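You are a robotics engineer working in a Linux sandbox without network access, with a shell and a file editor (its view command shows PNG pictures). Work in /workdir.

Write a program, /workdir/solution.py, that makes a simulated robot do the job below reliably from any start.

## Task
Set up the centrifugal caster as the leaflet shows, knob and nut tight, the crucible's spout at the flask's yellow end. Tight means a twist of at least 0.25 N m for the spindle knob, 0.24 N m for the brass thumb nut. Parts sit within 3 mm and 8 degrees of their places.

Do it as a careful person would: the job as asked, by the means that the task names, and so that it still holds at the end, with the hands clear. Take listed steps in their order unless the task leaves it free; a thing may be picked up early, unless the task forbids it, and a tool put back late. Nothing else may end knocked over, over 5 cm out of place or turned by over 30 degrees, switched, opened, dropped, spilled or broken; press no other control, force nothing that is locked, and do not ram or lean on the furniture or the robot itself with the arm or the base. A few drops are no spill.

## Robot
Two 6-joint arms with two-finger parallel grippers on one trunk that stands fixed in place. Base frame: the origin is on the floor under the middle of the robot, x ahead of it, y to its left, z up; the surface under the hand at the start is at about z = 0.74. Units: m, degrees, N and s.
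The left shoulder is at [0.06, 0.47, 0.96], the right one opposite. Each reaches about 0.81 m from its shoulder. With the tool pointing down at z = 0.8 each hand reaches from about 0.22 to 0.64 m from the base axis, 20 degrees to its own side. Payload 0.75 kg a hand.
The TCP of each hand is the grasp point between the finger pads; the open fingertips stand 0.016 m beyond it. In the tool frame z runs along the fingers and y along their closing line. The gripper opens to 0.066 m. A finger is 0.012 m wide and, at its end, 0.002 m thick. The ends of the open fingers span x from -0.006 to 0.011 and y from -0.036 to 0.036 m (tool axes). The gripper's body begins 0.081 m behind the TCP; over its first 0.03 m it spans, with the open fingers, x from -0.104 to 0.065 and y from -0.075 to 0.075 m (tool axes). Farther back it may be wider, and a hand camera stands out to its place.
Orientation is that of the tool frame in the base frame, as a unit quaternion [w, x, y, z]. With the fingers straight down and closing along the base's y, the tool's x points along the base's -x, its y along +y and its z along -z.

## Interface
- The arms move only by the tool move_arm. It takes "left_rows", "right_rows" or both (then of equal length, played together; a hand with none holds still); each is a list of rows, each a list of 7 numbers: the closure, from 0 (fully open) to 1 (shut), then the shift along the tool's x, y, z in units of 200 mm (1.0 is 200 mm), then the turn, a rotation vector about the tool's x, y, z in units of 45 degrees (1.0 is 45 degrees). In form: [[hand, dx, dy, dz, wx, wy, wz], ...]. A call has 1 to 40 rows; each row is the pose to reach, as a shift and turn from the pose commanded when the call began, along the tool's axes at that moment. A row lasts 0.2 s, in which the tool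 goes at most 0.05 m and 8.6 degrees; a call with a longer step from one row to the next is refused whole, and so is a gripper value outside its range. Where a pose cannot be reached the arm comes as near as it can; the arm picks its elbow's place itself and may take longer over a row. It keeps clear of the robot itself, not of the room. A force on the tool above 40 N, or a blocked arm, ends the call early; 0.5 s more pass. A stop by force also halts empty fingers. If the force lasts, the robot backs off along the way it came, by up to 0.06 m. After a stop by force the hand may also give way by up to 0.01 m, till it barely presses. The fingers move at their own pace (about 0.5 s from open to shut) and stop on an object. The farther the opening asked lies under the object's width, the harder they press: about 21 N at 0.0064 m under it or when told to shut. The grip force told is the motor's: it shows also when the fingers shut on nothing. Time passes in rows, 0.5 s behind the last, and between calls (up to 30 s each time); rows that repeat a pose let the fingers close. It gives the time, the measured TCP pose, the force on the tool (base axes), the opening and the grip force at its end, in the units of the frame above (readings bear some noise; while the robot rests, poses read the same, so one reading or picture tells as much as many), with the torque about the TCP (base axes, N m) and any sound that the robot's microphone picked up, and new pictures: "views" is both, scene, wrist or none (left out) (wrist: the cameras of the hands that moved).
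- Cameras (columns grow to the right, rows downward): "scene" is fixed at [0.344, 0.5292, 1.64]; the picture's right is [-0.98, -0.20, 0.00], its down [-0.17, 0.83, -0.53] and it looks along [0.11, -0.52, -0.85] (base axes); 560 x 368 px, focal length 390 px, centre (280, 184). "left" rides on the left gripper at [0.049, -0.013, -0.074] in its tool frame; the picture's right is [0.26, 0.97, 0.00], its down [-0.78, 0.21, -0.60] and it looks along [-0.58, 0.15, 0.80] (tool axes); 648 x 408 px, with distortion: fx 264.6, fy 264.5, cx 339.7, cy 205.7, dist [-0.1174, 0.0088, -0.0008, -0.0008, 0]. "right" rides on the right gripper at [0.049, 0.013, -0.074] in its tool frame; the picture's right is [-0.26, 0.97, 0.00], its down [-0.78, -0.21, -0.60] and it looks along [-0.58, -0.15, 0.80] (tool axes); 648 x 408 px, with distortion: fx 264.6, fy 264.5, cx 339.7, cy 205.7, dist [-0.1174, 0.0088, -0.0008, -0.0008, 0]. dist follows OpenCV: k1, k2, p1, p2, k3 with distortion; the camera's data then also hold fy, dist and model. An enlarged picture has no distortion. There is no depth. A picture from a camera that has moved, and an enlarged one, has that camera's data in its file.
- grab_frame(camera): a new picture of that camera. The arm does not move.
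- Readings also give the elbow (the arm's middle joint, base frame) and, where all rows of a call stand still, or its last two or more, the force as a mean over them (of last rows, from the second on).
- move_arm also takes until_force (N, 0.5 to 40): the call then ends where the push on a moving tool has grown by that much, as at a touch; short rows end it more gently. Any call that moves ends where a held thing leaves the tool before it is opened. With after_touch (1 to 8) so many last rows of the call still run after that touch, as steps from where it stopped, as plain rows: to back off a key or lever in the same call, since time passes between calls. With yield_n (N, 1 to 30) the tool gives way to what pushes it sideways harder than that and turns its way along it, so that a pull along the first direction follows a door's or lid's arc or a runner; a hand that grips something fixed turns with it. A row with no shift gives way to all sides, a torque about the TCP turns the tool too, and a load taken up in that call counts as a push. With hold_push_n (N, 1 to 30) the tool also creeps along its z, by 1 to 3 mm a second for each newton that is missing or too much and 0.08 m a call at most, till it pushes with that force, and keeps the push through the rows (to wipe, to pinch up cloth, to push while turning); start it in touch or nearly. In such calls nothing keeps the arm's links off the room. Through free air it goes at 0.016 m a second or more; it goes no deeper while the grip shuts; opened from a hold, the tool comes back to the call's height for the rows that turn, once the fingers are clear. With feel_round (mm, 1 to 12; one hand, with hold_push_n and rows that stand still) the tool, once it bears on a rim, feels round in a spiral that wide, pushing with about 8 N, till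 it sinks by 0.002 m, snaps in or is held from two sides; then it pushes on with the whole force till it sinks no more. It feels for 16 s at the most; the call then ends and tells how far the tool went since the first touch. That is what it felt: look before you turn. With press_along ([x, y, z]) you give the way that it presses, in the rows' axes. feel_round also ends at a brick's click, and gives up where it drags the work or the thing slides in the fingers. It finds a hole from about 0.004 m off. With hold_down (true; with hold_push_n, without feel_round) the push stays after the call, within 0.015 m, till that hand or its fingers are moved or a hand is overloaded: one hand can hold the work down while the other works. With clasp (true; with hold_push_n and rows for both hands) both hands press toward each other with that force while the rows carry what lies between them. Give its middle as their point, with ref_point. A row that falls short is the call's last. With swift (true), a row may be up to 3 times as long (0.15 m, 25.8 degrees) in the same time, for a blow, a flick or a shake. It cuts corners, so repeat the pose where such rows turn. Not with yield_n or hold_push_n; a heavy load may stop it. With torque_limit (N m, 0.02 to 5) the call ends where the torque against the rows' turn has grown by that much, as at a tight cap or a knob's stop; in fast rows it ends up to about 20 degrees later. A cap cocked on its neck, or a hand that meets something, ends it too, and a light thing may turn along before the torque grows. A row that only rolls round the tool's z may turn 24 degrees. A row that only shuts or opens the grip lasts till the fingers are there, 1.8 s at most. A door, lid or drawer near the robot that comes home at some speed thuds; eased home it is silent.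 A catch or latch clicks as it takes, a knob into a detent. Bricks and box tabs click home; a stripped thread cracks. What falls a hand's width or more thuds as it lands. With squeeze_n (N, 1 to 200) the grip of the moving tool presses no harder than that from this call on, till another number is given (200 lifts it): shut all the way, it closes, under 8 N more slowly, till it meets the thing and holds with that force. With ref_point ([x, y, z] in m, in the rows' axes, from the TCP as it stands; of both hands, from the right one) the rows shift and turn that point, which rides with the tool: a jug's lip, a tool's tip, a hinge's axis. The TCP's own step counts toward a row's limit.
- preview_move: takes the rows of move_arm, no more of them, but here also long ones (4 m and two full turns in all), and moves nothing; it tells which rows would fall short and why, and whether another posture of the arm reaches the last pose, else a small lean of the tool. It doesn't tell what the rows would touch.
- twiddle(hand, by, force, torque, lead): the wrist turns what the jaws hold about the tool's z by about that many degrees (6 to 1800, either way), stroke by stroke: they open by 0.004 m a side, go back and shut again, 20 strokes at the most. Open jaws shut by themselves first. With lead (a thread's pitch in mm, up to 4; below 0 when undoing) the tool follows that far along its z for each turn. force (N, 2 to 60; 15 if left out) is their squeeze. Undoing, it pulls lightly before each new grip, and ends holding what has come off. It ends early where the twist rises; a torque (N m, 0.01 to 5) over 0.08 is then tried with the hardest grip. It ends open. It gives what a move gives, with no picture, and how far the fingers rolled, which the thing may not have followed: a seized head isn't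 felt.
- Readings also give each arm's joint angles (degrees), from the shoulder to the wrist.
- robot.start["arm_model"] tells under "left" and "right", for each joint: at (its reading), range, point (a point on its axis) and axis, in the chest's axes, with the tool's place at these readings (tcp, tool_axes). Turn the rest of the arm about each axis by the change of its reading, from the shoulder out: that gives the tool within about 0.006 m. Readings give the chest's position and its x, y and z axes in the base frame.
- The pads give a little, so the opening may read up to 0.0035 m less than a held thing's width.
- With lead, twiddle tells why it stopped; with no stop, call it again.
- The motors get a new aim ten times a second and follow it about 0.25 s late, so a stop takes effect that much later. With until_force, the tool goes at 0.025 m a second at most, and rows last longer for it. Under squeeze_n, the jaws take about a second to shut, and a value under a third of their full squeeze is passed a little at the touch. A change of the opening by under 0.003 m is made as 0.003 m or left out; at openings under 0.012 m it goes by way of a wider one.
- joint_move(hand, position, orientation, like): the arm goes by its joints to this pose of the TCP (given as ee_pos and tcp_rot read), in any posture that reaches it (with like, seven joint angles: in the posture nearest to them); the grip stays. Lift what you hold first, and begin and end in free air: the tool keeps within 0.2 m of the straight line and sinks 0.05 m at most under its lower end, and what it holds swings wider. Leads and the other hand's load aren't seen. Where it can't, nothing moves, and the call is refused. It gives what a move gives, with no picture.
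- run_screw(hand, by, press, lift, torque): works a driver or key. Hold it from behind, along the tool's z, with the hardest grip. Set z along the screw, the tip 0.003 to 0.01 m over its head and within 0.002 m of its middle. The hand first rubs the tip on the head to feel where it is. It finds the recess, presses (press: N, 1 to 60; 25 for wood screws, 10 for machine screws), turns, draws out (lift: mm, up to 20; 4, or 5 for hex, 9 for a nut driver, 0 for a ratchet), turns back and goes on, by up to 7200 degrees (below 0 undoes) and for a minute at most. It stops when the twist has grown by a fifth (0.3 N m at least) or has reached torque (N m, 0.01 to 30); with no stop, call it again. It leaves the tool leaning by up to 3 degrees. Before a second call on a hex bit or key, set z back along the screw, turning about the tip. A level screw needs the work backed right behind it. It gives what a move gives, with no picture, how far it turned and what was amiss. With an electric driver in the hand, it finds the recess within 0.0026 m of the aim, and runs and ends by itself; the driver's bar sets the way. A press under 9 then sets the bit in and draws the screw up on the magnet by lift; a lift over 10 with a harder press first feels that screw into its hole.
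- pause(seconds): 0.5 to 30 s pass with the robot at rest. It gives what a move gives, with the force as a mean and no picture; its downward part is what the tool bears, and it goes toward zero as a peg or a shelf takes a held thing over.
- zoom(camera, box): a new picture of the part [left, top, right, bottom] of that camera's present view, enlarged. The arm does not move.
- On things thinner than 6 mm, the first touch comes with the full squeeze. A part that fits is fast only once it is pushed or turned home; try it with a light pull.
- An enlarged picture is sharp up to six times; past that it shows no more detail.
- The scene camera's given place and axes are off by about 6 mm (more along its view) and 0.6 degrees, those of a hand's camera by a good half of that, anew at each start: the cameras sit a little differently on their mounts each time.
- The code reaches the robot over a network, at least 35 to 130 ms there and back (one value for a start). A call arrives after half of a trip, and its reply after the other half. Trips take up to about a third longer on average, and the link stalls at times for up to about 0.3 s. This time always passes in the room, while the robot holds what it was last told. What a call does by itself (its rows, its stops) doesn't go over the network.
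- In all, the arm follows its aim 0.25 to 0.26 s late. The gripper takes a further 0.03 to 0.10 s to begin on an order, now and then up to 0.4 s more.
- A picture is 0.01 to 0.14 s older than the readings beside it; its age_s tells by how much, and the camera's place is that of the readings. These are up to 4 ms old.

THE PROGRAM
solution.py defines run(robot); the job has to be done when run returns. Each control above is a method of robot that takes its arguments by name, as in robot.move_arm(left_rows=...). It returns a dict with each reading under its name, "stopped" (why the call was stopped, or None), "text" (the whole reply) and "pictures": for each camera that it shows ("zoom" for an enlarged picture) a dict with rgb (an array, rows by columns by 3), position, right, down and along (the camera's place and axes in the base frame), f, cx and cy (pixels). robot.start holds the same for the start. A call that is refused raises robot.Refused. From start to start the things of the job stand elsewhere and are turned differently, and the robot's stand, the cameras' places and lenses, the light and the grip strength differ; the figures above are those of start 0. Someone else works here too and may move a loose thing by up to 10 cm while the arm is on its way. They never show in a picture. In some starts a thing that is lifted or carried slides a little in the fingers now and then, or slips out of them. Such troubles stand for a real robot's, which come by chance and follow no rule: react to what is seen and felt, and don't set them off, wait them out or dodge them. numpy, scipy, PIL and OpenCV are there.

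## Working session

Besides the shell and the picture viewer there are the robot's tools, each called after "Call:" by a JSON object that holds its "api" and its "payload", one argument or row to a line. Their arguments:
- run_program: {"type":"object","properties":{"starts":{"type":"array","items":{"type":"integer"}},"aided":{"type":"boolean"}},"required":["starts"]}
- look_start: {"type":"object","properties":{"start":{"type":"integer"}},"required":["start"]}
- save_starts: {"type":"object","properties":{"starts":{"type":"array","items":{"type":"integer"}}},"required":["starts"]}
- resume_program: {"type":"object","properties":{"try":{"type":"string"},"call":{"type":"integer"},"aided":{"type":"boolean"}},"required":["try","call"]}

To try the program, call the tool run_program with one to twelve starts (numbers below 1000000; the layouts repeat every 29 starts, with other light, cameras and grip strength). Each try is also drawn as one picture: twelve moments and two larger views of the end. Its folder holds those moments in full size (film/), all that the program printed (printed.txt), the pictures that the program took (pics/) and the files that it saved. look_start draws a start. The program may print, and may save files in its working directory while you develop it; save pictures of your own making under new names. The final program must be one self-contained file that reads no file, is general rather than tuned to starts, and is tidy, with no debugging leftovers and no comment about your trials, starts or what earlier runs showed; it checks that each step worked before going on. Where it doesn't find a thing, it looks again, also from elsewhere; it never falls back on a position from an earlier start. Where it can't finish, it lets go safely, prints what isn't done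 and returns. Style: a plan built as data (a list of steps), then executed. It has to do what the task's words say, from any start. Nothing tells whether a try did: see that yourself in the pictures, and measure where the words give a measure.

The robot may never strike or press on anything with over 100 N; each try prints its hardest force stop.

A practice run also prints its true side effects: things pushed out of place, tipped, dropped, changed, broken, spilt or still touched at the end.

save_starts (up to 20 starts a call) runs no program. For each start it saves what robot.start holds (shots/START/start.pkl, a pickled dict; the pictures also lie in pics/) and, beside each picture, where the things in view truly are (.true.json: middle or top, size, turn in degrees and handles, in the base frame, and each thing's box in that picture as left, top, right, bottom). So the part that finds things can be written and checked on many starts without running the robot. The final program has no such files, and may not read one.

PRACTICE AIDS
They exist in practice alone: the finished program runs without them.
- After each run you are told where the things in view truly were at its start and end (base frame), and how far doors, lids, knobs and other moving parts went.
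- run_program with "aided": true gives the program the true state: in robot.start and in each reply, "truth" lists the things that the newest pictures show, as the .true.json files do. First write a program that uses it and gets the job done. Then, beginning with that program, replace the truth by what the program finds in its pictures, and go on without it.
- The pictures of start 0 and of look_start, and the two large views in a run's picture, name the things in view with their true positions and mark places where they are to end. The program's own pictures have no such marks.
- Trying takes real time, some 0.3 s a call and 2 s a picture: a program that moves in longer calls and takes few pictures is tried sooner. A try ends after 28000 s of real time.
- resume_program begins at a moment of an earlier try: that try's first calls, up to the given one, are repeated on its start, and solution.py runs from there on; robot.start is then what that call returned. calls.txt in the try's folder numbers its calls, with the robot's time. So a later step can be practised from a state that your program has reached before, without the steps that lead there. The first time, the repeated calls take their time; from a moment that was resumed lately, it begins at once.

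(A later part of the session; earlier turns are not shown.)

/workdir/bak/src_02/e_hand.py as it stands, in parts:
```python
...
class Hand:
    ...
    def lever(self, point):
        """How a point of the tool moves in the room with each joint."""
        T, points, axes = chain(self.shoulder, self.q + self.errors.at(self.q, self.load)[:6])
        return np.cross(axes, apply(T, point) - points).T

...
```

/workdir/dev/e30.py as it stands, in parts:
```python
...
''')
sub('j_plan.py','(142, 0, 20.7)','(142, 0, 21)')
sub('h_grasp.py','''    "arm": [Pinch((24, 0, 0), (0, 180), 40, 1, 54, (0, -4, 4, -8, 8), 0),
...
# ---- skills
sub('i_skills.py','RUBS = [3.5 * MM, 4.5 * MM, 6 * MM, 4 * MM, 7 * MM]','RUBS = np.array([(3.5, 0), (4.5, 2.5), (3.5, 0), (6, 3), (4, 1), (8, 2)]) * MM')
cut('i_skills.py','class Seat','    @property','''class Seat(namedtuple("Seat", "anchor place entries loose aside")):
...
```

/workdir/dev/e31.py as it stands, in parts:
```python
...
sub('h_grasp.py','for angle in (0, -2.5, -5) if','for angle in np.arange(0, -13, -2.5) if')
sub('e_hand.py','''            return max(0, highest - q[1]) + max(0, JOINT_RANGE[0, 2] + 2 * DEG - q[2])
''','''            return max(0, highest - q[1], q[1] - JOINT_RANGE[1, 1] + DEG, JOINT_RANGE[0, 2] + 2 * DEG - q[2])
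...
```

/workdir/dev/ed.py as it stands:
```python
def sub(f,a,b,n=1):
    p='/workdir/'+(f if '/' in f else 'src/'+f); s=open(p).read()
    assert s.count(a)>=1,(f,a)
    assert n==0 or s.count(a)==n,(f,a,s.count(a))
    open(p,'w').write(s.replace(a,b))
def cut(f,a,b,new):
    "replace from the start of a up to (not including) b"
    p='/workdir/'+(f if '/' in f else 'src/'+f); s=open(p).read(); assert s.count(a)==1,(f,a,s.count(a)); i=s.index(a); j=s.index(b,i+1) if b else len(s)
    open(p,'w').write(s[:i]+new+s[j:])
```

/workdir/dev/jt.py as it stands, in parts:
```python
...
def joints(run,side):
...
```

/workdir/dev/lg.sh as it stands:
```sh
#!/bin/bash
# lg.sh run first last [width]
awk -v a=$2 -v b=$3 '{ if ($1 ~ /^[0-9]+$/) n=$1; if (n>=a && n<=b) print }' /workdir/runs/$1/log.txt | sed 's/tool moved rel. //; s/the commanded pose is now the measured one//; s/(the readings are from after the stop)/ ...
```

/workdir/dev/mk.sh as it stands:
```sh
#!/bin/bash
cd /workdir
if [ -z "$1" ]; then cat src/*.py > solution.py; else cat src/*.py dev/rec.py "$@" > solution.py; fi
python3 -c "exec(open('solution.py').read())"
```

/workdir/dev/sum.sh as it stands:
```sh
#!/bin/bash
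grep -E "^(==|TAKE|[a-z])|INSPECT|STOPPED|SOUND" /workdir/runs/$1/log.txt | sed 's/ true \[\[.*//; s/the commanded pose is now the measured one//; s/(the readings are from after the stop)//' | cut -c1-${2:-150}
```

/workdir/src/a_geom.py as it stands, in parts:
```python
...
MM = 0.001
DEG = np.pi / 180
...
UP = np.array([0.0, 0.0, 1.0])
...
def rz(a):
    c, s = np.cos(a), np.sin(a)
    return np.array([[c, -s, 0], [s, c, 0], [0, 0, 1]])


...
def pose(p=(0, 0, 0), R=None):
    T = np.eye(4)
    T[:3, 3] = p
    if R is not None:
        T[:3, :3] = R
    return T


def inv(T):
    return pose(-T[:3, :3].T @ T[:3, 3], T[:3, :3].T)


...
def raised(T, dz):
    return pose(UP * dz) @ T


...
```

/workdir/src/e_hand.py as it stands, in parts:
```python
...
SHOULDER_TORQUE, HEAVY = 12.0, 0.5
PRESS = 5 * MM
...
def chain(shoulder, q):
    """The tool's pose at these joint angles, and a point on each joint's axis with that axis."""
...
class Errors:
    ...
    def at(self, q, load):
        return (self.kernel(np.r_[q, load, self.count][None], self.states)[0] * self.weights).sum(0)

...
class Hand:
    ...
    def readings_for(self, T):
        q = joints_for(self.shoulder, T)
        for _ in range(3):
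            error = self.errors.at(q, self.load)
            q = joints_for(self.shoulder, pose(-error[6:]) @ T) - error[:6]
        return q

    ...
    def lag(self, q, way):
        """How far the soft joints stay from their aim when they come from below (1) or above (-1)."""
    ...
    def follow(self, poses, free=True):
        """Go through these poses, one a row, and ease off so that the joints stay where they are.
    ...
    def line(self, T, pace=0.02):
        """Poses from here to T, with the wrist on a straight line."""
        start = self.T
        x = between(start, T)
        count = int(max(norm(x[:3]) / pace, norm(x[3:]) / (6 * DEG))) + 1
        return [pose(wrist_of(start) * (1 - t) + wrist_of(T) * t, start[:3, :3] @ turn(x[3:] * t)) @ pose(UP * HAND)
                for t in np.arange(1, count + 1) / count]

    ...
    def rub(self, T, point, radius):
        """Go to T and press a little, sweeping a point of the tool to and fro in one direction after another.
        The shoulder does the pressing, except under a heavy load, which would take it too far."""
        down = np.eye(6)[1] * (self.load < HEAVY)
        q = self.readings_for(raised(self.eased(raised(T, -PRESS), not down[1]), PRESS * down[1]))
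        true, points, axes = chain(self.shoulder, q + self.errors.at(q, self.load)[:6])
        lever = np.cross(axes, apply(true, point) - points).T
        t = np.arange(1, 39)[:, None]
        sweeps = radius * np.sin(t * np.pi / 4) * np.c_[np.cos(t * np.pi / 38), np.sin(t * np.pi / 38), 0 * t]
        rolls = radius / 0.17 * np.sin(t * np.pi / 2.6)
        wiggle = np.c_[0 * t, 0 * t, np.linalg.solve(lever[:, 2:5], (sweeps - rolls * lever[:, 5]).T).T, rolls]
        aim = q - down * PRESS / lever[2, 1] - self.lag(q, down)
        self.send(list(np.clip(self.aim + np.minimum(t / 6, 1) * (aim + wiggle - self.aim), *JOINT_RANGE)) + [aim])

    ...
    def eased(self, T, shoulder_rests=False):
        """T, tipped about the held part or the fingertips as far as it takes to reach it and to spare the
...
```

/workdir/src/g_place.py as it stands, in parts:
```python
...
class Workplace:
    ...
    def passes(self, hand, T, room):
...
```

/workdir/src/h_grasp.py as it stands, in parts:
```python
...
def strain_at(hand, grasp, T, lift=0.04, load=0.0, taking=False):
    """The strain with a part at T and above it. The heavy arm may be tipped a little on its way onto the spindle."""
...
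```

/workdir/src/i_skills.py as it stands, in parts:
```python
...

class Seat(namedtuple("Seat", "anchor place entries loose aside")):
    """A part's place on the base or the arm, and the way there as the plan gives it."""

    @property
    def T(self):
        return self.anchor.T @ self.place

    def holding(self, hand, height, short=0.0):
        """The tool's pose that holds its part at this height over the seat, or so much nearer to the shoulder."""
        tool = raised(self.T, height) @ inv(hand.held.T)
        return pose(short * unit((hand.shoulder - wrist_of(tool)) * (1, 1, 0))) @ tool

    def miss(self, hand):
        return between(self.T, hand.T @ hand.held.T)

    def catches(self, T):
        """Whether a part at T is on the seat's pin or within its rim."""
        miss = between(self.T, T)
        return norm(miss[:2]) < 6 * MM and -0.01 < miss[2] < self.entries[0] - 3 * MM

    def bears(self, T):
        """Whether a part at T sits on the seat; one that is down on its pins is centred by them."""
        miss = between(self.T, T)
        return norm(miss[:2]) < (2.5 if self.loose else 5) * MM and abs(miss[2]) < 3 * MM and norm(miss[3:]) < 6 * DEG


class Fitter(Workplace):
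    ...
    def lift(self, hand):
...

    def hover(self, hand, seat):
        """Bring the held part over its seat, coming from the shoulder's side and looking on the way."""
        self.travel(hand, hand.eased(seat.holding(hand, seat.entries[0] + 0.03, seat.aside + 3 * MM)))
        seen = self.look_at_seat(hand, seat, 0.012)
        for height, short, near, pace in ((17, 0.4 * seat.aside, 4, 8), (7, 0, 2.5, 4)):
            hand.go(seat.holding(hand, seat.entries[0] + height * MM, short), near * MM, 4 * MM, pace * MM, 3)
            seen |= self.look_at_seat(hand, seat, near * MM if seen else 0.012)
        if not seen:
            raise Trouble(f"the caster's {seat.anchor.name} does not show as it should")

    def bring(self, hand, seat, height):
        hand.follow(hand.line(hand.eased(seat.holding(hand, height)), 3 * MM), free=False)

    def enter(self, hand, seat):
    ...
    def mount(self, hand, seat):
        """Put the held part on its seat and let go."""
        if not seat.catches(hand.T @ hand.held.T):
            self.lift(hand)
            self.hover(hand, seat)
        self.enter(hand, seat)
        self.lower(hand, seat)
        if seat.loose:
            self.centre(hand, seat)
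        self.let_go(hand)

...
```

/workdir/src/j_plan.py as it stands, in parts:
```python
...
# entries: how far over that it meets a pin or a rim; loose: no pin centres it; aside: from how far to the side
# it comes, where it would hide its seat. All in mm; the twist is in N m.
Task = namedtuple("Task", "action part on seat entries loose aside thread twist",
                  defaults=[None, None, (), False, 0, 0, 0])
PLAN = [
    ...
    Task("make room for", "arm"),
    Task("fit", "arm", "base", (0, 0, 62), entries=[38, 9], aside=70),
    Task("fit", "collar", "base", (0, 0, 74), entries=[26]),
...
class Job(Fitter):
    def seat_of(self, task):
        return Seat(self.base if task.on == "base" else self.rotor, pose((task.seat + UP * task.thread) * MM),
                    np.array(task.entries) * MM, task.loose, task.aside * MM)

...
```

```bash
cd /workdir/dev; cat > l.sh <<'E'
#!/bin/bash
/workdir/dev/lg.sh $1 $2 $3 400 | sed 's/M\[[^]]*\] //; s/pic[0-9]* //; s/-0\.0\b/0/g; s/\b0\.0\b/0/g; s/ok=True //; s/follow/f/; s/change //; s/sup //' | cut -c1-${4:-170}
E
chmod +x l.sh; ./sum.sh 027_start68 | grep -E "TAKE|DONE"; ./l.sh 027_start68 1 17 | grep -v " f \|grip"; ./l.sh 027_start68 120 158
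```

```text
== DONE locate base: call 15 t=21.1
== DONE find parts: call 58 t=80.2
TAKE small weight l cost 0.5 w40 lean 20 cant 0 slant 0 at (638.5 202.8 740.0) to (640.0 250.0 740.0)
== DONE make room for arm: call 79 t=111.5
TAKE arm r cost 48.2 w40 lean 16 cant 0 slant 0 at (514.6 -70.4 740.0) to (425.9 -107.2 740.0)
TAKE arm r cost 7.3 w40 lean 20 cant 0 slant 0 at (429.3 -106.9 740.0) to (440.0 50.0 740.0)
TAKE arm l cost 14.0 w40 lean 43 cant 8 slant 0 at (441.0 51.1 740.0) to (596.9 46.7 802.0)
  1 JUMP
  2 JUMP
  10 l base 0.81/459 (-5.5 -4.8 -0.9)(-1.5 1.7 0)
  15 r base 0.84/439 (-10.3 -6.1 0)(0 0.2 -2.5)
== DONE locate base: call 15 t=21.1
  120 l arm 0.96/457 (-0.2 0.2 0)(-0.1 0 0)
  121 l f 3 to (434.3 34.7 761.4) miss (-0.8 -0.1 0.4)(0 0 -0.3) F(0.8 -1.3 -1.5) gap 54.1/0
  122 l grip 0 F(1.0 -1.0 -0.5) gap 40.5/21.8
  123 l f 3 to (433.6 34.6 783.8) miss (-1.6 0.7 -4.0)(0.1 0.5 0) F(2.3 -1.4 -5.8) gap 40.1/21.1
  124 l held arm 0.96/450 (2.4 0.9 0.7)(-2.0 -0.1 1.9) at (439.3 54.2 756.8) tilt 2.4 true [[0.443, 0.042, 0.79] y-104.0 t2 z[0.756, 0.824]]
  125 l f 2 to (431.4 34.4 800.7) miss (-0.6 1.6 -5.5)(0.1 0.3 0) F(3.9 -1.9 -6.7) gap 40.1/21.5
  126 l f 9 to (531.8 62.3 894.0) miss (2.4 -0.7 0.7)(-0.1 0.1 0.3) F(1.3 -0.2 -6.0) gap 40.1/21.3
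  127 l held arm 0.90/449 (0.1 -0.1 0)(0.3 -0.1 -0.1) at (535.6 82.0 871.3) tilt 0.4 true [[0.543, 0.072, 0.904] y-90.0 t1 z[0.87, 0.939]]
  127 l base ok=False 0.00/0 (0 0 0)(0 0 0)
  128 l f 6 to (570.7 39.6 881.0) miss (1.5 -0.4 2.9)(-0.4 -0.5 0) F(7.3 -3.6 -4.7) gap 40.1/21.4
  129 l held arm 0.91/450 (0.1 0 0)(-0.1 0 0.2) at (574.0 59.5 860.6) tilt 1.0 true [[0.581, 0.051, 0.894] y-90.0 t1 z[0.859, 0.93]]
  129 l base ok=False 0.00/18 (0 0 0)(0 0 0)
  130 l f 8 to (593.3 26.4 871.8) miss (-0.1 1.0 -7.8)(0.2 0.5 0.3) F(13.9 -7.9 -6.7) gap 40.1/21.3
  131 l f 2 to (593.3 26.4 871.8) miss (-0.8 0.2 -7.5)(0.3 0.4 0.2) F(1.6 -1.1 -6.8) gap 40.1/21.4
  132 l f 2 to (593.3 26.4 871.8) miss (0.1 0 -5.9)(0.1 0.1 0.2) F(14.1 -7.1 -6.6) gap 40.1/21.5
  133 l held arm 0.90/449 (0 0 0)(0.2 0 -0.1) at (596.1 45.8 841.1) tilt 4.3 true [[0.602, 0.039, 0.876] y-90.0 t5 z[0.835, 0.917]]
  133 l base 0.84/56 (0.2 -0.7 1.4)(-0.4 0.2 0.3)
  134 l rub 3.5 (-0.8 -1.7 1.9)->(1.9 -2.1 2.6) tilt 5.7 F(8.5 -4.4 -4.2) gap 39.8/20.8
  135 l held arm 0.87/442 (0.4 0.8 -0.5)(-3.6 4.2 3.6) at (599.0 44.4 843.6) tilt 10.2 true [[0.601, 0.036, 0.876] y-90.0 t11 z[0.835, 0.916]]
  135 l base 0.86/51 (0 0 -0.3)(-0.1 0.1 0.1)
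  136 l f 3 to (593.4 28.0 872.5) miss (0.8 -0.8 0.5)(0 0 0.1) F(5.1 -2.7 -5.5) gap 39.8/21.2
  137 l held arm 0.89/444 (0 0 0)(-0.3 0 0.2) at (597.0 44.8 847.5) tilt 7.3 true [[0.601, 0.039, 0.882] y-90.0 t8 z[0.838, 0.925]]
  137 l base ok=False 0.90/21 (0 0 0)(0 0 0)
  138 l rub 4.5 (0.1 -1.9 7.0)->(1.9 -0.5 0.7) tilt 8.1 F(1.5 -0.6 -5.5) gap 39.8/20.6
  139 l held arm 0.90/444 (-0.1 0 -0.1)(0 0.3 0) at (598.2 45.4 842.5) tilt 8.0 true [[0.602, 0.039, 0.876] y-91.0 t8 z[0.832, 0.921]]
  139 l base ok=False 0.90/30 (0 0 0)(0 0 0)
  140 l f 2 to (593.4 28.2 872.5) miss (0.9 -1.1 2.2)(-0.2 -0.3 -0.1) F(-6.5 3.0 -6.1) gap 39.8/21.5
  141 l held arm 0.87/444 (0 0 0)(0 0 0) at (597.3 44.5 849.1) tilt 7.6 true [[0.601, 0.039, 0.883] y-91.0 t8 z[0.839, 0.928]]
  141 l base ok=False 0.79/19 (0 0 0)(0 0 0)
  142 l rub 3.5 (0.3 -2.2 8.6)->(1.3 -1.6 -0.9) tilt 8.4 F(11.1 -5.9 -4.8) gap 39.8/20.7
  143 l held arm 0.87/439 (-1.0 0 -2.0)(-0.2 4.4 0.2) at (597.6 45.2 842.6) tilt 7.9 true [[0.601, 0.037, 0.875] y-90.0 t8 z[0.837, 0.914]]
  143 l base ok=False 0.93/15 (0 0 0)(0 0 0)
  144 l f 2 to (594.1 28.9 871.8) miss (1.6 -2.3 11.4)(-0.5 -1.0 -0.3) F(2.7 -1.0 -4.0) gap 39.8/21.3
  145 l held arm 0.85/439 (0 0 -0.1)(0.2 0 -0.2) at (598.4 43.1 858.4) tilt 6.7 true [[0.603, 0.037, 0.892] y-91.0 t7 z[0.849, 0.935]]
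  145 l base ok=False 0.00/0 (0 0 0)(0 0 0)
  146 l rub 6.0 (1.4 -3.6 17.9)->(3.0 -2.9 6.8) tilt 7.5 F(-9.9 4.9 -4.0) gap 39.8/20.7
  147 l held arm 0.83/424 (-1.0 0.1 -1.3)(0 4.1 0.2) at (598.9 43.4 850.9) tilt 7.0 true [[0.603, 0.035, 0.884] y-91.0 t7 z[0.845, 0.922]]
  147 l base ok=False 0.00/0 (0 0 0)(0 0 0)
  148 l f 2 to (594.9 29.7 871.3) miss (0.3 -1.1 5.9)(-0.3 -0.6 -0.3) F(-0.9 0.5 -5.4) gap 39.8/20.1
  149 l held arm 0.81/424 (0 0 -0.1)(0 0 0) at (597.0 44.6 853.1) tilt 4.6 true [[0.602, 0.038, 0.887] y-91.0 t5 z[0.848, 0.926]]
  149 l base ok=False 0.00/0 (0 0 0)(0 0 0)
  150 l rub 4.0 (0.1 -2.1 12.6)->(1.4 -0.3 -1.7) tilt 5.9 F(3.9 -1.8 -6.3) gap 39.8/20.8
  151 l held arm 0.80/422 (-0.2 0 -0.1)(-0.2 0.7 0.2) at (597.4 45.3 840.3) tilt 5.9 true [[0.602, 0.039, 0.874] y-91.0 t6 z[0.835, 0.913]]
  151 l base ok=False 0.00/0 (0 0 0)(0 0 0)
  152 l f 2 to (595.0 29.9 871.3) miss (-1.2 -0.6 2.1)(0 0 -0.3) F(11.2 -5.8 -7.5) gap 39.8/20.4
  153 l held arm 0.82/423 (0.1 0 -0.1)(0 0 0) at (595.3 45.5 849.2) tilt 3.9 true [[0.601, 0.038, 0.883] y-91.0 t4 z[0.845, 0.921]]
  153 l base ok=False 0.00/0 (0 0 0)(0 0 0)
  154 l rub 8.0 (-1.6 -1.2 8.7)->(3.6 -2.6 6.7) tilt 6.7 F(6.6 -3.9 -4.1) gap 39.8/21.4
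  155 l held arm 0.82/422 (-0.5 -0.1 -0.2)(0 1.5 -0.1) at (599.5 43.2 848.8) tilt 6.1 true [[0.604, 0.036, 0.882] y-91.0 t6 z[0.845, 0.92]]
  155 l base ok=False 0.00/0 (0 0 0)(0 0 0)
fit the arm: the arm does not go on
== RECOVER: call 155 t=263.1
   STOPPED move_arm stopped in row 7 (left hand): the force on the tool passed its limit at 40 N ; 
  156 l f 7 to (595.9 27.1 933.8) miss (-1.7 2.3 -58.9)(1.9 3.3 0.1) F(-7.3 3.1 -2.6) gap 39.8/20.4
fit the arm: the left arm stopped: stopped in row 7 (left hand): the force on the tool passed its limit at 40 N ; 
== RECOVER: call 156 t=265.0
   STOPPED move_arm stopped in row 5 (left hand): the force on the tool passed its limit at 40 N ; 
  157 l f 7 to (593.5 29.8 935.1) miss (-2.7 0.9 -68.7)(1.3 2.9 -0.1) F(-13.9 6.7 -2.2) gap 39.8/20.2
fit the arm: the left arm stopped: stopped in row 5 (left hand): the force on the tool passed its limit at 40 N ; 
== RECOVER: call 157 t=266.4
   STOPPED move_arm stopped in row 6 (left hand): the arm was blocked; 
  158 l f 7 to (590.4 30.8 926.5) miss (-1.5 -0.5 -49.0)(0.6 2.2 -0.4) F(-9.7 5.8 -3.3) gap 39.8/20.8
fit the arm: the left arm stopped: stopped in row 6 (left hand): the arm was blocked; 
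== RECOVER: call 158 t=268.2
   STOPPED move_arm stopped in row 6 (left hand): the arm was blocked; 
```

```bash
cd /workdir/dev; cat jt.py; python3 jt.py 027_start68 left 126 156 2>&1 | cut -c1-170
```

```text
from lib import *
# jt.py run side first last : joint aims and results per call
def joints(run,side):
    L=runlog(run); st=L[0][2]; 
    class Rb: start=st
    if side not in st['pictures']: 
        st['pictures']=pickle.load(open('/workdir/shots/0/start.pkl','rb'))['pictures']
    h=Hand(Rb,side); aim=h.q; out=[]
    for c,(n,a,r) in enumerate(L):
        if n=='joint_move' and a['hand']==side:
            aim=np.delete(a['like'],2)*DEG*h.flip; h.read(r)
        elif n=='move_arm' and side+'_rows' in a:
            O=h.read_pose(aim); A=[joints_for(h.shoulder,O@step(np.array(x[1:])*slack(200,200,45,45))) for x in a[side+'_rows']]
            q0=h.q; h.read(r); out.append((c,q0,aim,np.array(A),h.q,r)); aim=A[-1] if not r['stopped'] else h.q
    return h,out
if __name__=='__main__':
    h,out=joints(sys.argv[1],sys.argv[2])
    f=lambda v:' '.join('%5.2f'%x for x in v/DEG)
    for c,q0,a0,A,q,r in out:
        if int(sys.argv[3])<=c<=int(sys.argv[4]): print(c,len(A),'push',f(A[-2 if len(A)>1 else -1]-q0),'| moved',f(q-q0),'| lag',f(q-A[-2 if len(A)>1 else -1]))
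126 11 push  7.22 -2.59 -19.71 14.37  9.01 -28.42 | moved  7.20 -1.35 -19.22 15.10  9.34 -28.66 | lag -0.02  1.25  0.49  0.73  0.34 -0.24
128 8 push -0.11 11.13 -22.46  3.78  5.92 -7.41 | moved -0.02 12.09 -21.16  4.10  5.83 -6.72 | lag  0.08  0.96  1.30  0.32 -0.09  0.69
130 10 push  0.03  6.51 -13.03 -0.35 -0.03 -0.73 | moved  0.03  8.01 -11.15  0.00 -0.25 -0.30 | lag  0.01  1.50  1.89  0.36 -0.23  0.43
131 4 push -0.25 -4.83 -2.02 -0.31  0.34 -0.45 | moved -0.13 -0.06 -0.00  0.22 -0.03 -0.01 | lag  0.11  4.78  2.02  0.52 -0.38  0.44
132 4 push  0.14 -4.78 -2.16 -0.70  0.50 -0.45 | moved  0.05 -0.08 -0.02 -0.23 -0.17  0.29 | lag -0.08  4.70  2.14  0.47 -0.67  0.74
134 39 push -0.10 -2.91  0.18 -0.73 -2.00  2.51 | moved -0.08 -0.08  0.20 -0.19 -0.68  1.65 | lag  0.02  2.83  0.02  0.54  1.33 -0.86
136 5 push  1.68 -0.35 -2.52 -7.22  2.99  1.52 | moved  1.55  1.44 -1.89 -6.00  3.06  0.96 | lag -0.12  1.78  0.63  1.21  0.07 -0.56
138 39 push  0.02 -2.98  1.34 -2.01 -2.63  3.76 | moved  0.13 -0.07  1.39 -1.11 -1.13  2.11 | lag  0.11  2.92  0.06  0.90  1.49 -1.65
140 4 push  0.10 -4.76 -1.99 -0.34  1.15 -1.60 | moved -0.01 -0.07 -1.12  0.29  1.05 -1.29 | lag -0.11  4.68  0.88  0.63 -0.10  0.30
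142 39 push -0.03 -2.98  1.51 -1.80 -2.53  3.19 | moved -0.04 -0.06  1.92 -1.06 -1.60  2.52 | lag -0.01  2.91  0.41  0.74  0.93 -0.68
144 4 push  1.10 -0.46 -2.79 -5.04  2.38  0.26 | moved  0.94  0.72 -2.72 -3.83  2.56 -0.13 | lag -0.16  1.18  0.07  1.21  0.18 -0.38
146 39 push -0.03 -2.99  3.20 -2.41 -3.89  5.19 | moved -0.08 -0.18  2.43 -1.16 -2.07  2.72 | lag -0.05  2.80 -0.77  1.26  1.82 -2.46
148 4 push  1.01 -0.05 -2.51 -4.43  2.53 -0.94 | moved  0.90  1.02 -1.31 -3.43  2.38 -0.41 | lag -0.11  1.07  1.20  1.00 -0.15  0.53
150 39 push -0.04 -2.99  2.39 -2.77 -3.02  4.92 | moved  0.11 -0.07  2.99 -2.05 -1.99  4.35 | lag  0.15  2.92  0.60  0.72  1.03 -0.57
152 4 push  0.16 -0.80 -4.19  0.42  2.33 -4.41 | moved  0.03  0.29 -2.50  1.23  2.21 -4.00 | lag -0.14  1.10  1.69  0.80 -0.13  0.40
154 39 push -0.02 -3.00  1.90 -2.89 -4.00  6.32 | moved -0.01 -0.28  1.40 -1.77 -2.00  3.94 | lag  0.00  2.71 -0.50  1.11  2.00 -2.38
156 9 push -0.18 -9.41 -3.10  1.77  2.85 -5.63 | moved -0.03 -0.05 -1.12  1.99  1.74 -3.81 | lag  0.15  9.36  1.99  0.22 -1.11  1.83
```

```bash
cd /workdir/dev; python3 - <<'E'
from jt import *
f=lambda v:' '.join('%5.2f'%x for x in v/DEG)
for run,side in (('027_start68','left'),('027_start50','right')):
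  h,out=joints(run,side); h.load=.55
  for c,q0,a0,A,q,r in out:
    if len(A)==39 or run[-1]=='8' and 126<=c<156: print(c,len(A),'q',f(q[1:3]),'moved',f((q-q0)[1:5]),'| lag',f((q-A[-1])[1:5]),'| model',f(h.lag(q,0)[1:5]),'| amp',f(np.ptp(A[8:],axis=0)[2:]/2) if len(A)==39 else '')
E
grep -A1 " rub " ../runs/027_start50/log.txt | cut -c1-150
```

```text
126 11 q 44.36 63.92 moved -1.35 -19.22 15.10  9.34 | lag  2.86  0.04  0.88  0.54 | model  2.38  0.99  0.76  0.22 | amp 
128 8 q 56.44 42.76 moved 12.09 -21.16  4.10  5.83 | lag  2.54  0.85  0.47  0.11 | model  2.56  1.03  0.78  0.35 | amp 
130 10 q 64.46 31.62 moved  8.01 -11.15  0.00 -0.25 | lag  3.17  1.44  0.51 -0.03 | model  2.64  1.06  0.79  0.43 | amp 
131 4 q 64.40 31.62 moved -0.06 -0.00  0.22 -0.03 | lag  3.21  1.57  0.67 -0.18 | model  2.64  1.06  0.78  0.43 | amp 
132 4 q 64.33 31.60 moved -0.08 -0.02 -0.23 -0.17 | lag  3.14  1.69  0.45 -0.47 | model  2.64  1.06  0.78  0.43 | amp 
134 39 q 64.24 31.80 moved -0.08  0.20 -0.19 -0.68 | lag  2.83  0.12  0.68  0.42 | model  2.64  1.07  0.78  0.44 | amp  0.55  1.63  1.58  1.17
136 5 q 65.68 29.91 moved  1.44 -1.89 -6.00  3.06 | lag  3.35  0.18  1.06  0.27 | model  2.64  1.05  0.90  0.35 | amp 
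138 39 q 65.61 31.30 moved -0.07  1.39 -1.11 -1.13 | lag  2.92  0.15  1.04  0.38 | model  2.64  1.05  0.90  0.33 | amp  0.85  2.37  2.03  1.51
140 4 q 65.54 30.19 moved -0.07 -1.12  0.29  1.05 | lag  3.12  0.43  0.78  0.10 | model  2.64  1.05  0.91  0.34 | amp 
142 39 q 65.48 32.11 moved -0.06  1.92 -1.06 -1.60 | lag  2.91  0.49  0.84  0.06 | model  2.63  1.05  0.91  0.31 | amp  0.68  1.88  1.58  1.17
144 4 q 66.19 29.39 moved  0.72 -2.72 -3.83  2.56 | lag  2.74 -0.38  1.06  0.38 | model  2.64  1.04  0.99  0.28 | amp 
146 39 q 66.01 31.82 moved -0.18  2.43 -1.16 -2.07 | lag  2.80 -0.68  1.34  0.31 | model  2.64  1.05  0.98  0.25 | amp  1.36  3.73  2.76  2.01
148 4 q 67.03 30.51 moved  1.02 -1.31 -3.43  2.38 | lag  2.63  0.75  0.85  0.05 | model  2.63  1.03  1.05  0.19 | amp 
150 39 q 66.96 33.50 moved -0.07  2.99 -2.05 -1.99 | lag  2.92  0.64  0.74  0.03 | model  2.63  1.03  1.04  0.14 | amp  1.06  2.83  1.85  1.34
152 4 q 67.26 31.00 moved  0.29 -2.50  1.23  2.21 | lag  2.66  1.24  0.95  0.07 | model  2.63  1.03  1.06  0.17 | amp 
154 39 q 66.98 32.40 moved -0.28  1.40 -1.77 -2.00 | lag  2.71 -0.42  1.13  0.00 | model  2.63  1.04  1.05  0.15 | amp  2.18  5.80  3.69  2.68
103 39 q 45.05 59.73 moved -0.04  2.28  0.15 -3.11 | lag  2.31  0.40 -0.14  0.15 | model  2.35  0.86 -0.18  0.16 | amp  0.17  1.02  1.01  1.17
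105 39 q 44.97 60.62 moved -0.09  0.89 -1.34 -1.19 | lag  2.28  0.63 -0.22 -0.10 | model  2.34  0.86 -0.15  0.17 | amp  0.22  1.32  1.32  1.51
109 39 q 48.64 58.22 moved -0.24  1.93 -0.40 -2.33 | lag  2.19  0.44 -0.10  0.42 | model  2.37  0.83 -0.14  0.11 | amp  0.15  1.02  0.99  1.17
113 39 q 50.09 55.72 moved -0.13  2.05 -0.17 -2.80 | lag  2.26  0.75 -0.20 -0.05 | model  2.38  0.82 -0.09  0.08 | amp  0.14  1.29  1.23  1.51
  103 r rub 3.5 (1.0 -0.0 7.2)->(0.9 1.9 -3.1) tilt 1.4 F(2.7 3.3 -4.5) M[0.04, 0.08, -0.02] gap 39.8/31.0
  104 r pic55 held arm sup 0.85/288 change (-0.3 0.0 -0.7)(0.2 -1.7 -0.3) at (508.0 -100.8 837.8) tilt 2.8 true [[0.506, -0.112, 0.87] y-90.0 t3 z[0.8
--
  105 r rub 4.5 (1.1 0.6 -0.0)->(0.8 1.8 -4.0) tilt 3.0 F(-0.1 0.3 -6.4) M[0.07, -0.15, -0.05] gap 39.8/31.4
  106 r pic56 held arm sup 0.88/299 change (0.0 -0.0 0.0)(0.2 0.0 -0.0) at (508.1 -101.6 833.9) tilt 3.0 true [[0.505, -0.112, 0.865] y-90.0 t3 z[0.82
--
  109 r rub 3.5 (1.1 -0.1 5.3)->(-0.3 1.4 -2.2) tilt 0.3 F(-5.0 -3.3 -6.2) M[0.02, -0.08, 0.06] gap 39.8/31.0
  110 r pic58 held arm sup 0.88/261 change (-0.4 -0.1 -1.2)(0.2 -2.8 0.2) at (507.3 -101.6 810.3) tilt 2.9 true [[0.505, -0.113, 0.842] y-90.0 t3 z[0.
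--
  113 r rub 4.5 (0.8 -1.2 4.4)->(-0.4 1.3 -4.4) tilt 0.8 F(8.2 6.5 -4.2) M[-0.13, 0.19, 0.03] gap 39.8/31.5
  114 r pic60 held arm sup 0.88/268 change (-0.1 0.0 -0.5)(-0.1 -1.1 0.0) at (507.0 -101.9 807.1) tilt 1.4 true [[0.505, -0.112, 0.839] y-90.0 t2 z[0.
```

```bash
cd /workdir/dev; python3 - <<'E'
from ed import *
cut('e_hand.py','''        The shoulder does the pressing, except''','''        true, points, axes = chain(self.shoulder, q + self.errors.at(q, self.load)[:6])''','''        The shoulder presses; under a heavy load, which would take it too far, the elbow does."""
        heavy = self.load > HEAVY
        q = self.readings_for(raised(self.eased(raised(T, -PRESS), heavy), 0 if heavy else PRESS))
''')
sub('e_hand.py','''        aim = q - down * PRESS / lever[2, 1] - self.lag(q, down)
''','''        aim = q - self.lag(q, np.eye(6)[2 if heavy else 1])
        aim[1] -= 0 if heavy else PRESS / lever[2, 1]
''')
sub('i_skills.py','"anchor place entries loose aside"','"anchor place entries loose aside swing"')
sub('i_skills.py','''        tool = raised(self.T, height) @ inv(hand.held.T)
''','''        swing = self.swing * np.clip((height - self.entries[-1] - 8 * MM) / 0.014, 0, 1)
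        tool = self.T @ pose(UP * height, rz(swing)) @ inv(hand.held.T)
''')
sub('i_skills.py','''        hand.follow(hand.line(hand.eased(seat.holding(hand, height)), 3 * MM), free=False)
''','''        heights = np.linspace(seat.miss(hand)[2], height, len(hand.line(seat.holding(hand, height), 2.5 * MM)) + 1)
        hand.follow([hand.eased(seat.holding(hand, z)) for z in heights[1:]], free=False)
''')
sub('i_skills.py','''    def hover(self, hand, seat):''','''    def swung(self, hand, seat):
        """The seat with as much of its swing as suits the hand."""
        def cost(option):
            tool = option.holding(hand, seat.entries[0] + 0.02)
            strain = strain_at(hand, hand.grasp, tool @ hand.held.T, 0.0, hand.load)
            return strain + 2 * abs(option.swing) if self.passes(hand, tool, 0.015) else np.inf

        return min((seat._replace(swing=seat.swing * k / 3) for k in (0, 1, -1, 2, -2, 3, -3)), key=cost)

    def hover(self, hand, seat):''')
sub('i_skills.py','''        if not seat.catches(hand.T @ hand.held.T):
            self.lift(hand)''','''        seat = self.swung(hand, seat)
        if not seat.catches(hand.T @ hand.held.T):
            self.lift(hand)''')
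sub('j_plan.py','''# it comes, where it would hide its seat. All in mm; the twist is in N m.
Task = namedtuple("Task", "action part on seat entries loose aside thread twist",
                  defaults=[None, None, (), False, 0, 0, 0])''','''# it comes, where it would hide its seat; swing: how far it may be turned above its last pin. In mm, degrees, N m.
Task = namedtuple("Task", "action part on seat entries loose aside swing thread twist",
                  defaults=[None, None, (), False, 0, 0, 0, 0])''')
sub('j_plan.py','aside=70)','aside=70, swing=24)')
sub('j_plan.py','task.aside * MM)','task.aside * MM, task.swing * DEG)')
E
./mk.sh dev/full.py
```

```text
(no output)
```

Call:
{"api": "run_program", "payload": {
  "starts": [68,48,58],
  "aided": true
}}

```text
start 68: the program ran to its end; ended at 238 s after 151 calls; force stops 7, the hardest at 40 N; side effects: none; picture: runs/028_start68/film.png
truly, at the start (base frame, m): caster arm middle [0.506, -0.059, 0.773], turned 172.0 degrees; spindle collar middle [0.41, 0.105, 0.745], turned 72.0 degrees; large counterweight middle [0.387, 0.207, 0.746], turned -103.0 degrees; large counterweight middle [0.627, 0.355, 0.746], turned 32.0 degrees; small counterweight middle [0.642, 0.212, 0.746], turned -53.0 degrees; crucible carriage middle [0.669, -0.221, 0.748], turned 143.0 degrees; crucible middle [0.447, -0.27, 0.758], turned 85.0 degrees; flask cradle middle [0.392, -0.181, 0.752], turned 30.0 degrees; plaster flask middle [0.565, -0.224, 0.771], turned -70.0 degrees; spindle knob middle [0.553, 0.2, 0.75], turned -77.0 degrees; brass thumb nut middle [0.392, 0.328, 0.747], turned 77.0 degrees; flask rest middle [0.565, -0.224, 0.746], turned -70.0 degrees; pink wax ring middle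 [0.45, -0.415, 0.765], turned 0.0 degrees; pink wax ring middle [0.5, -0.415, 0.765], turned 0.0 degrees; pink wax ring middle [0.55, -0.415, 0.765], turned 0.0 degrees; green wax ring middle [0.45, -0.465, 0.764], turned 0.0 degrees
truly, at the end (base frame, m): caster arm middle [0.538, -0.055, 0.778], turned -44.0 degrees; spindle collar middle [0.41, 0.105, 0.745], turned 72.0 degrees; large counterweight middle [0.387, 0.207, 0.746], turned -103.0 degrees; large counterweight middle [0.627, 0.355, 0.746], turned 32.0 degrees; small counterweight middle [0.642, 0.259, 0.746], turned -81.0 degrees; crucible carriage middle [0.669, -0.221, 0.748], turned 143.0 degrees; crucible middle [0.447, -0.27, 0.758], turned 85.0 degrees; flask cradle middle [0.392, -0.181, 0.752], turned 30.0 degrees; plaster flask middle [0.565, -0.224, 0.771], turned -70.0 degrees; spindle knob middle [0.553, 0.2, 0.75], turned -77.0 degrees; brass thumb nut middle [0.392, 0.328, 0.747], turned 77.0 degrees; pink wax ring middle [0.45, -0.415, 0.765], turned 0.0 degrees; green wax ring middle [0.45, -0.465, 0.764], turned 0.0 degrees; pink wax ring middle [0.45, -0.515, 0.765], turned 0.0 degrees; pink wax ring middle [0.5, -0.415, 0.765], turned 0.0 degrees; blue wax ring middle [0.5, -0.465, 0.764], turned 0.0 degrees
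[133] fit arm: the caster's base does not show as it should
steps 3/16 calls 151 pics 62 t=238 real 250 cpu 29

start 48: the program ran to its end; ended at 1263 s after 609 calls; force stops 0; side effects: none; picture: runs/028_start48/film.png
truly, at the start (base frame, m): caster arm middle [0.408, 0.019, 0.773], turned -81.0 degrees; spindle collar middle [0.484, 0.253, 0.745], turned 133.0 degrees; large counterweight middle [0.384, 0.24, 0.746], turned -146.0 degrees; large counterweight middle [0.512, 0.169, 0.746], turned 156.0 degrees; small counterweight middle [0.647, 0.158, 0.746], turned 137.0 degrees; crucible carriage middle [0.508, -0.121, 0.748], turned -113.0 degrees; crucible middle [0.452, -0.308, 0.758], turned 177.0 degrees; flask cradle middle [0.652, -0.296, 0.752], turned 170.0 degrees; plaster flask middle [0.529, -0.223, 0.771], turned -78.0 degrees; spindle knob middle [0.613, 0.281, 0.75], turned -91.0 degrees; brass thumb nut middle [0.46, 0.32, 0.747], turned -85.0 degrees; flask rest middle [0.529, -0.222, 0.746], turned -78.0 degrees
truly, at the end (base frame, m): caster arm middle [0.59, -0.021, 0.853], turned -112.0 degrees; spindle collar middle [0.484, 0.253, 0.745], turned 133.0 degrees; large counterweight middle [0.384, 0.24, 0.746], turned -146.0 degrees; large counterweight middle [0.512, 0.169, 0.746], turned 156.0 degrees; small counterweight middle [0.654, 0.219, 0.746], turned 118.0 degrees; crucible carriage middle [0.393, -0.237, 0.748], turned -150.0 degrees; crucible middle [0.452, -0.308, 0.758], turned 177.0 degrees; flask cradle middle [0.652, -0.296, 0.752], turned 170.0 degrees; plaster flask middle [0.529, -0.223, 0.771], turned -78.0 degrees; spindle knob middle [0.613, 0.281, 0.75], turned -91.0 degrees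; brass thumb nut middle [0.46, 0.32, 0.747], turned -85.0 degrees; pink wax ring middle [0.45, -0.465, 0.765], turned 0.0 degrees; green wax ring middle [0.45, -0.515, 0.764], turned 0.0 degrees; pink wax ring middle [0.45, -0.565, 0.765], turned 0.0 degrees; pink wax ring middle [0.5, -0.465, 0.765], turned 0.0 degrees; blue wax ring middle [0.5, -0.515, 0.764], turned 0.0 degrees
[108] fit arm: the right arm stopped: stopped in row 6 (right hand): the held thing left the tool; the co
[247] fit arm: no arm is to be seen
[308] fit arm: no arm is to be seen
[367] fit arm: no arm is to be seen
[426] fit arm: no arm is to be seen
[488] fit arm: no arm is to be seen
[547] fit arm: no arm is to be seen
[607] fit arm: no arm is to be seen
steps 3/16 calls 609 pics 313 t=1263 real 1291 cpu 258

start 58: the program ran to its end; ended at 127 s after 80 calls; force stops 0; side effects: none; picture: runs/028_start58/film.png
truly, at the start (base frame, m): caster arm middle [0.359, 0.116, 0.773], turned -87.0 degrees; spindle collar middle [0.604, 0.298, 0.745], turned -92.0 degrees; large counterweight middle [0.46, 0.178, 0.746], turned 74.0 degrees; large counterweight middle [0.675, 0.251, 0.746], turned 68.0 degrees; small counterweight middle [0.518, 0.269, 0.746], turned 152.0 degrees; crucible carriage middle [0.369, -0.235, 0.748], turned 160.0 degrees; crucible middle [0.459, -0.217, 0.758], turned 124.0 degrees; flask cradle middle [0.518, -0.313, 0.752], turned 103.0 degrees; plaster flask middle [0.684, -0.201, 0.771], turned -126.0 degrees; spindle knob middle [0.515, 0.348, 0.75], turned 70.0 degrees; brass thumb nut middle [0.446, 0.288, 0.747], turned -137.0 degrees; pink wax ring middle [0.4, -0.415, 0.765], turned 0.0 degrees; pink wax ring middle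 [0.45, -0.415, 0.765], turned 0.0 degrees; pink wax ring middle [0.5, -0.415, 0.765], turned 0.0 degrees; green wax ring middle [0.4, -0.465, 0.764], turned 0.0 degrees; blue wax ring middle [0.45, -0.465, 0.764], turned 0.0 degrees
truly, at the end (base frame, m): caster arm middle [0.555, 0.038, 0.835], turned -89.0 degrees; spindle collar middle [0.604, 0.298, 0.745], turned -92.0 degrees; large counterweight middle [0.46, 0.178, 0.746], turned 74.0 degrees; large counterweight middle [0.675, 0.251, 0.746], turned 68.0 degrees; small counterweight middle [0.518, 0.269, 0.746], turned 152.0 degrees; crucible carriage middle [0.369, -0.235, 0.748], turned 160.0 degrees; crucible middle [0.459, -0.217, 0.758], turned 124.0 degrees; flask cradle middle [0.518, -0.313, 0.752], turned 103.0 degrees; plaster flask middle [0.684, -0.201, 0.771], turned -126.0 degrees; spindle knob middle [0.515, 0.348, 0.75], turned 70.0 degrees; brass thumb nut middle [0.446, 0.288, 0.747], turned -137.0 degrees; pink wax ring middle [0.4, -0.415, 0.765], turned 0.0 degrees; green wax ring middle [0.4, -0.465, 0.764], turned 0.0 degrees; pink wax ring middle [0.4, -0.515, 0.765], turned 0.0 degrees; pink wax ring middle [0.45, -0.415, 0.765], turned 0.0 degrees; blue wax ring middle [0.45, -0.465, 0.764], turned 0.0 degrees
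steps 4/16 calls 80 pics 44 t=127 real 142 cpu 15
```

```bash
cd /workdir; ls; wc -l src/*; cat dev/mk.sh; cat dev/full.py; ls runs 2>/dev/null | tail -20
```

```text
bak
dev
pics
runs
shots
solution.py
src
start0
    94 src/a_geom.py
   127 src/b_shape.py
   122 src/c_parts.py
   175 src/d_fit.py
   343 src/e_hand.py
   131 src/f_find.py
   312 src/g_place.py
   216 src/h_grasp.py
   302 src/i_skills.py
   188 src/j_plan.py
  2010 total
#!/bin/bash
cd /workdir
if [ -z "$1" ]; then cat src/*.py > solution.py; else cat src/*.py dev/rec.py "$@" > solution.py; fi
python3 -c "exec(open('solution.py').read())"
@_wrap(Fitter,'inspect')
def _(old,P,h,part,seat):
    old(P,h,part,seat); m=between(seat.T,part.T); print(f'  INSPECT {part.name} miss {f1(m[:3],1e3)}{f1(m[3:],1/DEG)} sup {part.support:.2f} true {R.tr(part.name)}')
@_wrap(Fitter,'swing')
def _(old,P,h,part,g,a,b):
    t=old(P,h,part,g,a,b); print(f'  {R.n} swing {(b-a)/DEG:.0f} M {t} gap {h.gap*1e3:.1f}'); return t
@_wrap(Fitter,'grab')
def _(old,P,part,m):
    G=m.grasp.G; s=f"TAKE {part.name} {m.hand.side[0]} cost {m.cost:.1f} w{m.grasp.width*1e3:.0f} lean {np.arcsin(-G[2,0])/DEG:.0f} cant {np.arcsin(G[2,1])/DEG:.0f} slant {m.grasp.slant} at {f1(part.T[:3,3],1e3)} to {f1(m.goal[:3,3],1e3)}"
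    print(s); return old(P,part,m)
@_wrap(Job,'recover')
def _(old,P):
    keep(P,'RECOVER'); return old(P)
for _n in ('locate','find','make_room_for','fit','tighten'):
    @_wrap(Job,_n)
    def _(old,P,task):
        try: return old(P,task)
        except (Trouble,R.Refused) as e:
            print(f'[{R.n}] {task.action} {task.part}: {str(e)[:90]}',file=R.out); R.troubles+=1
            if R.troubles>MAXTROUBLE: raise RuntimeError('too many troubles')
            raise
MAXTROUBLE=8; RESUME=None; LAST=4
def main(R):
    R.troubles=0; t0=time.time()
    if RESUME: P=restore(*RESUME[:2])
    else: P=Job(R); P.k=0
    if RESUME and len(RESUME)>2: P.recover()
    while P.k<min(LAST,len(PLAN)):
        task=PLAN[P.k]
        if not P.carry_out(task): break
        P.k+=1; keep(P,f'DONE {task.action} {task.part}')
    P.withdraw(); print(f'steps {P.k}/{len(PLAN)} calls {R.n} pics {R.npic} t={R.time:.0f} real {time.time()-t0:.0f} cpu {time.process_time():.0f}',file=R.out)
025_start5
025_start6
025_start7
026_start40
026_start42
026_start45
026_start48
026_start50
026_start55
026_start57
026_start58
026_start59
026_start61
026_start66
026_start68
027_start50
027_start68
028_start48
028_start58
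028_start68
```

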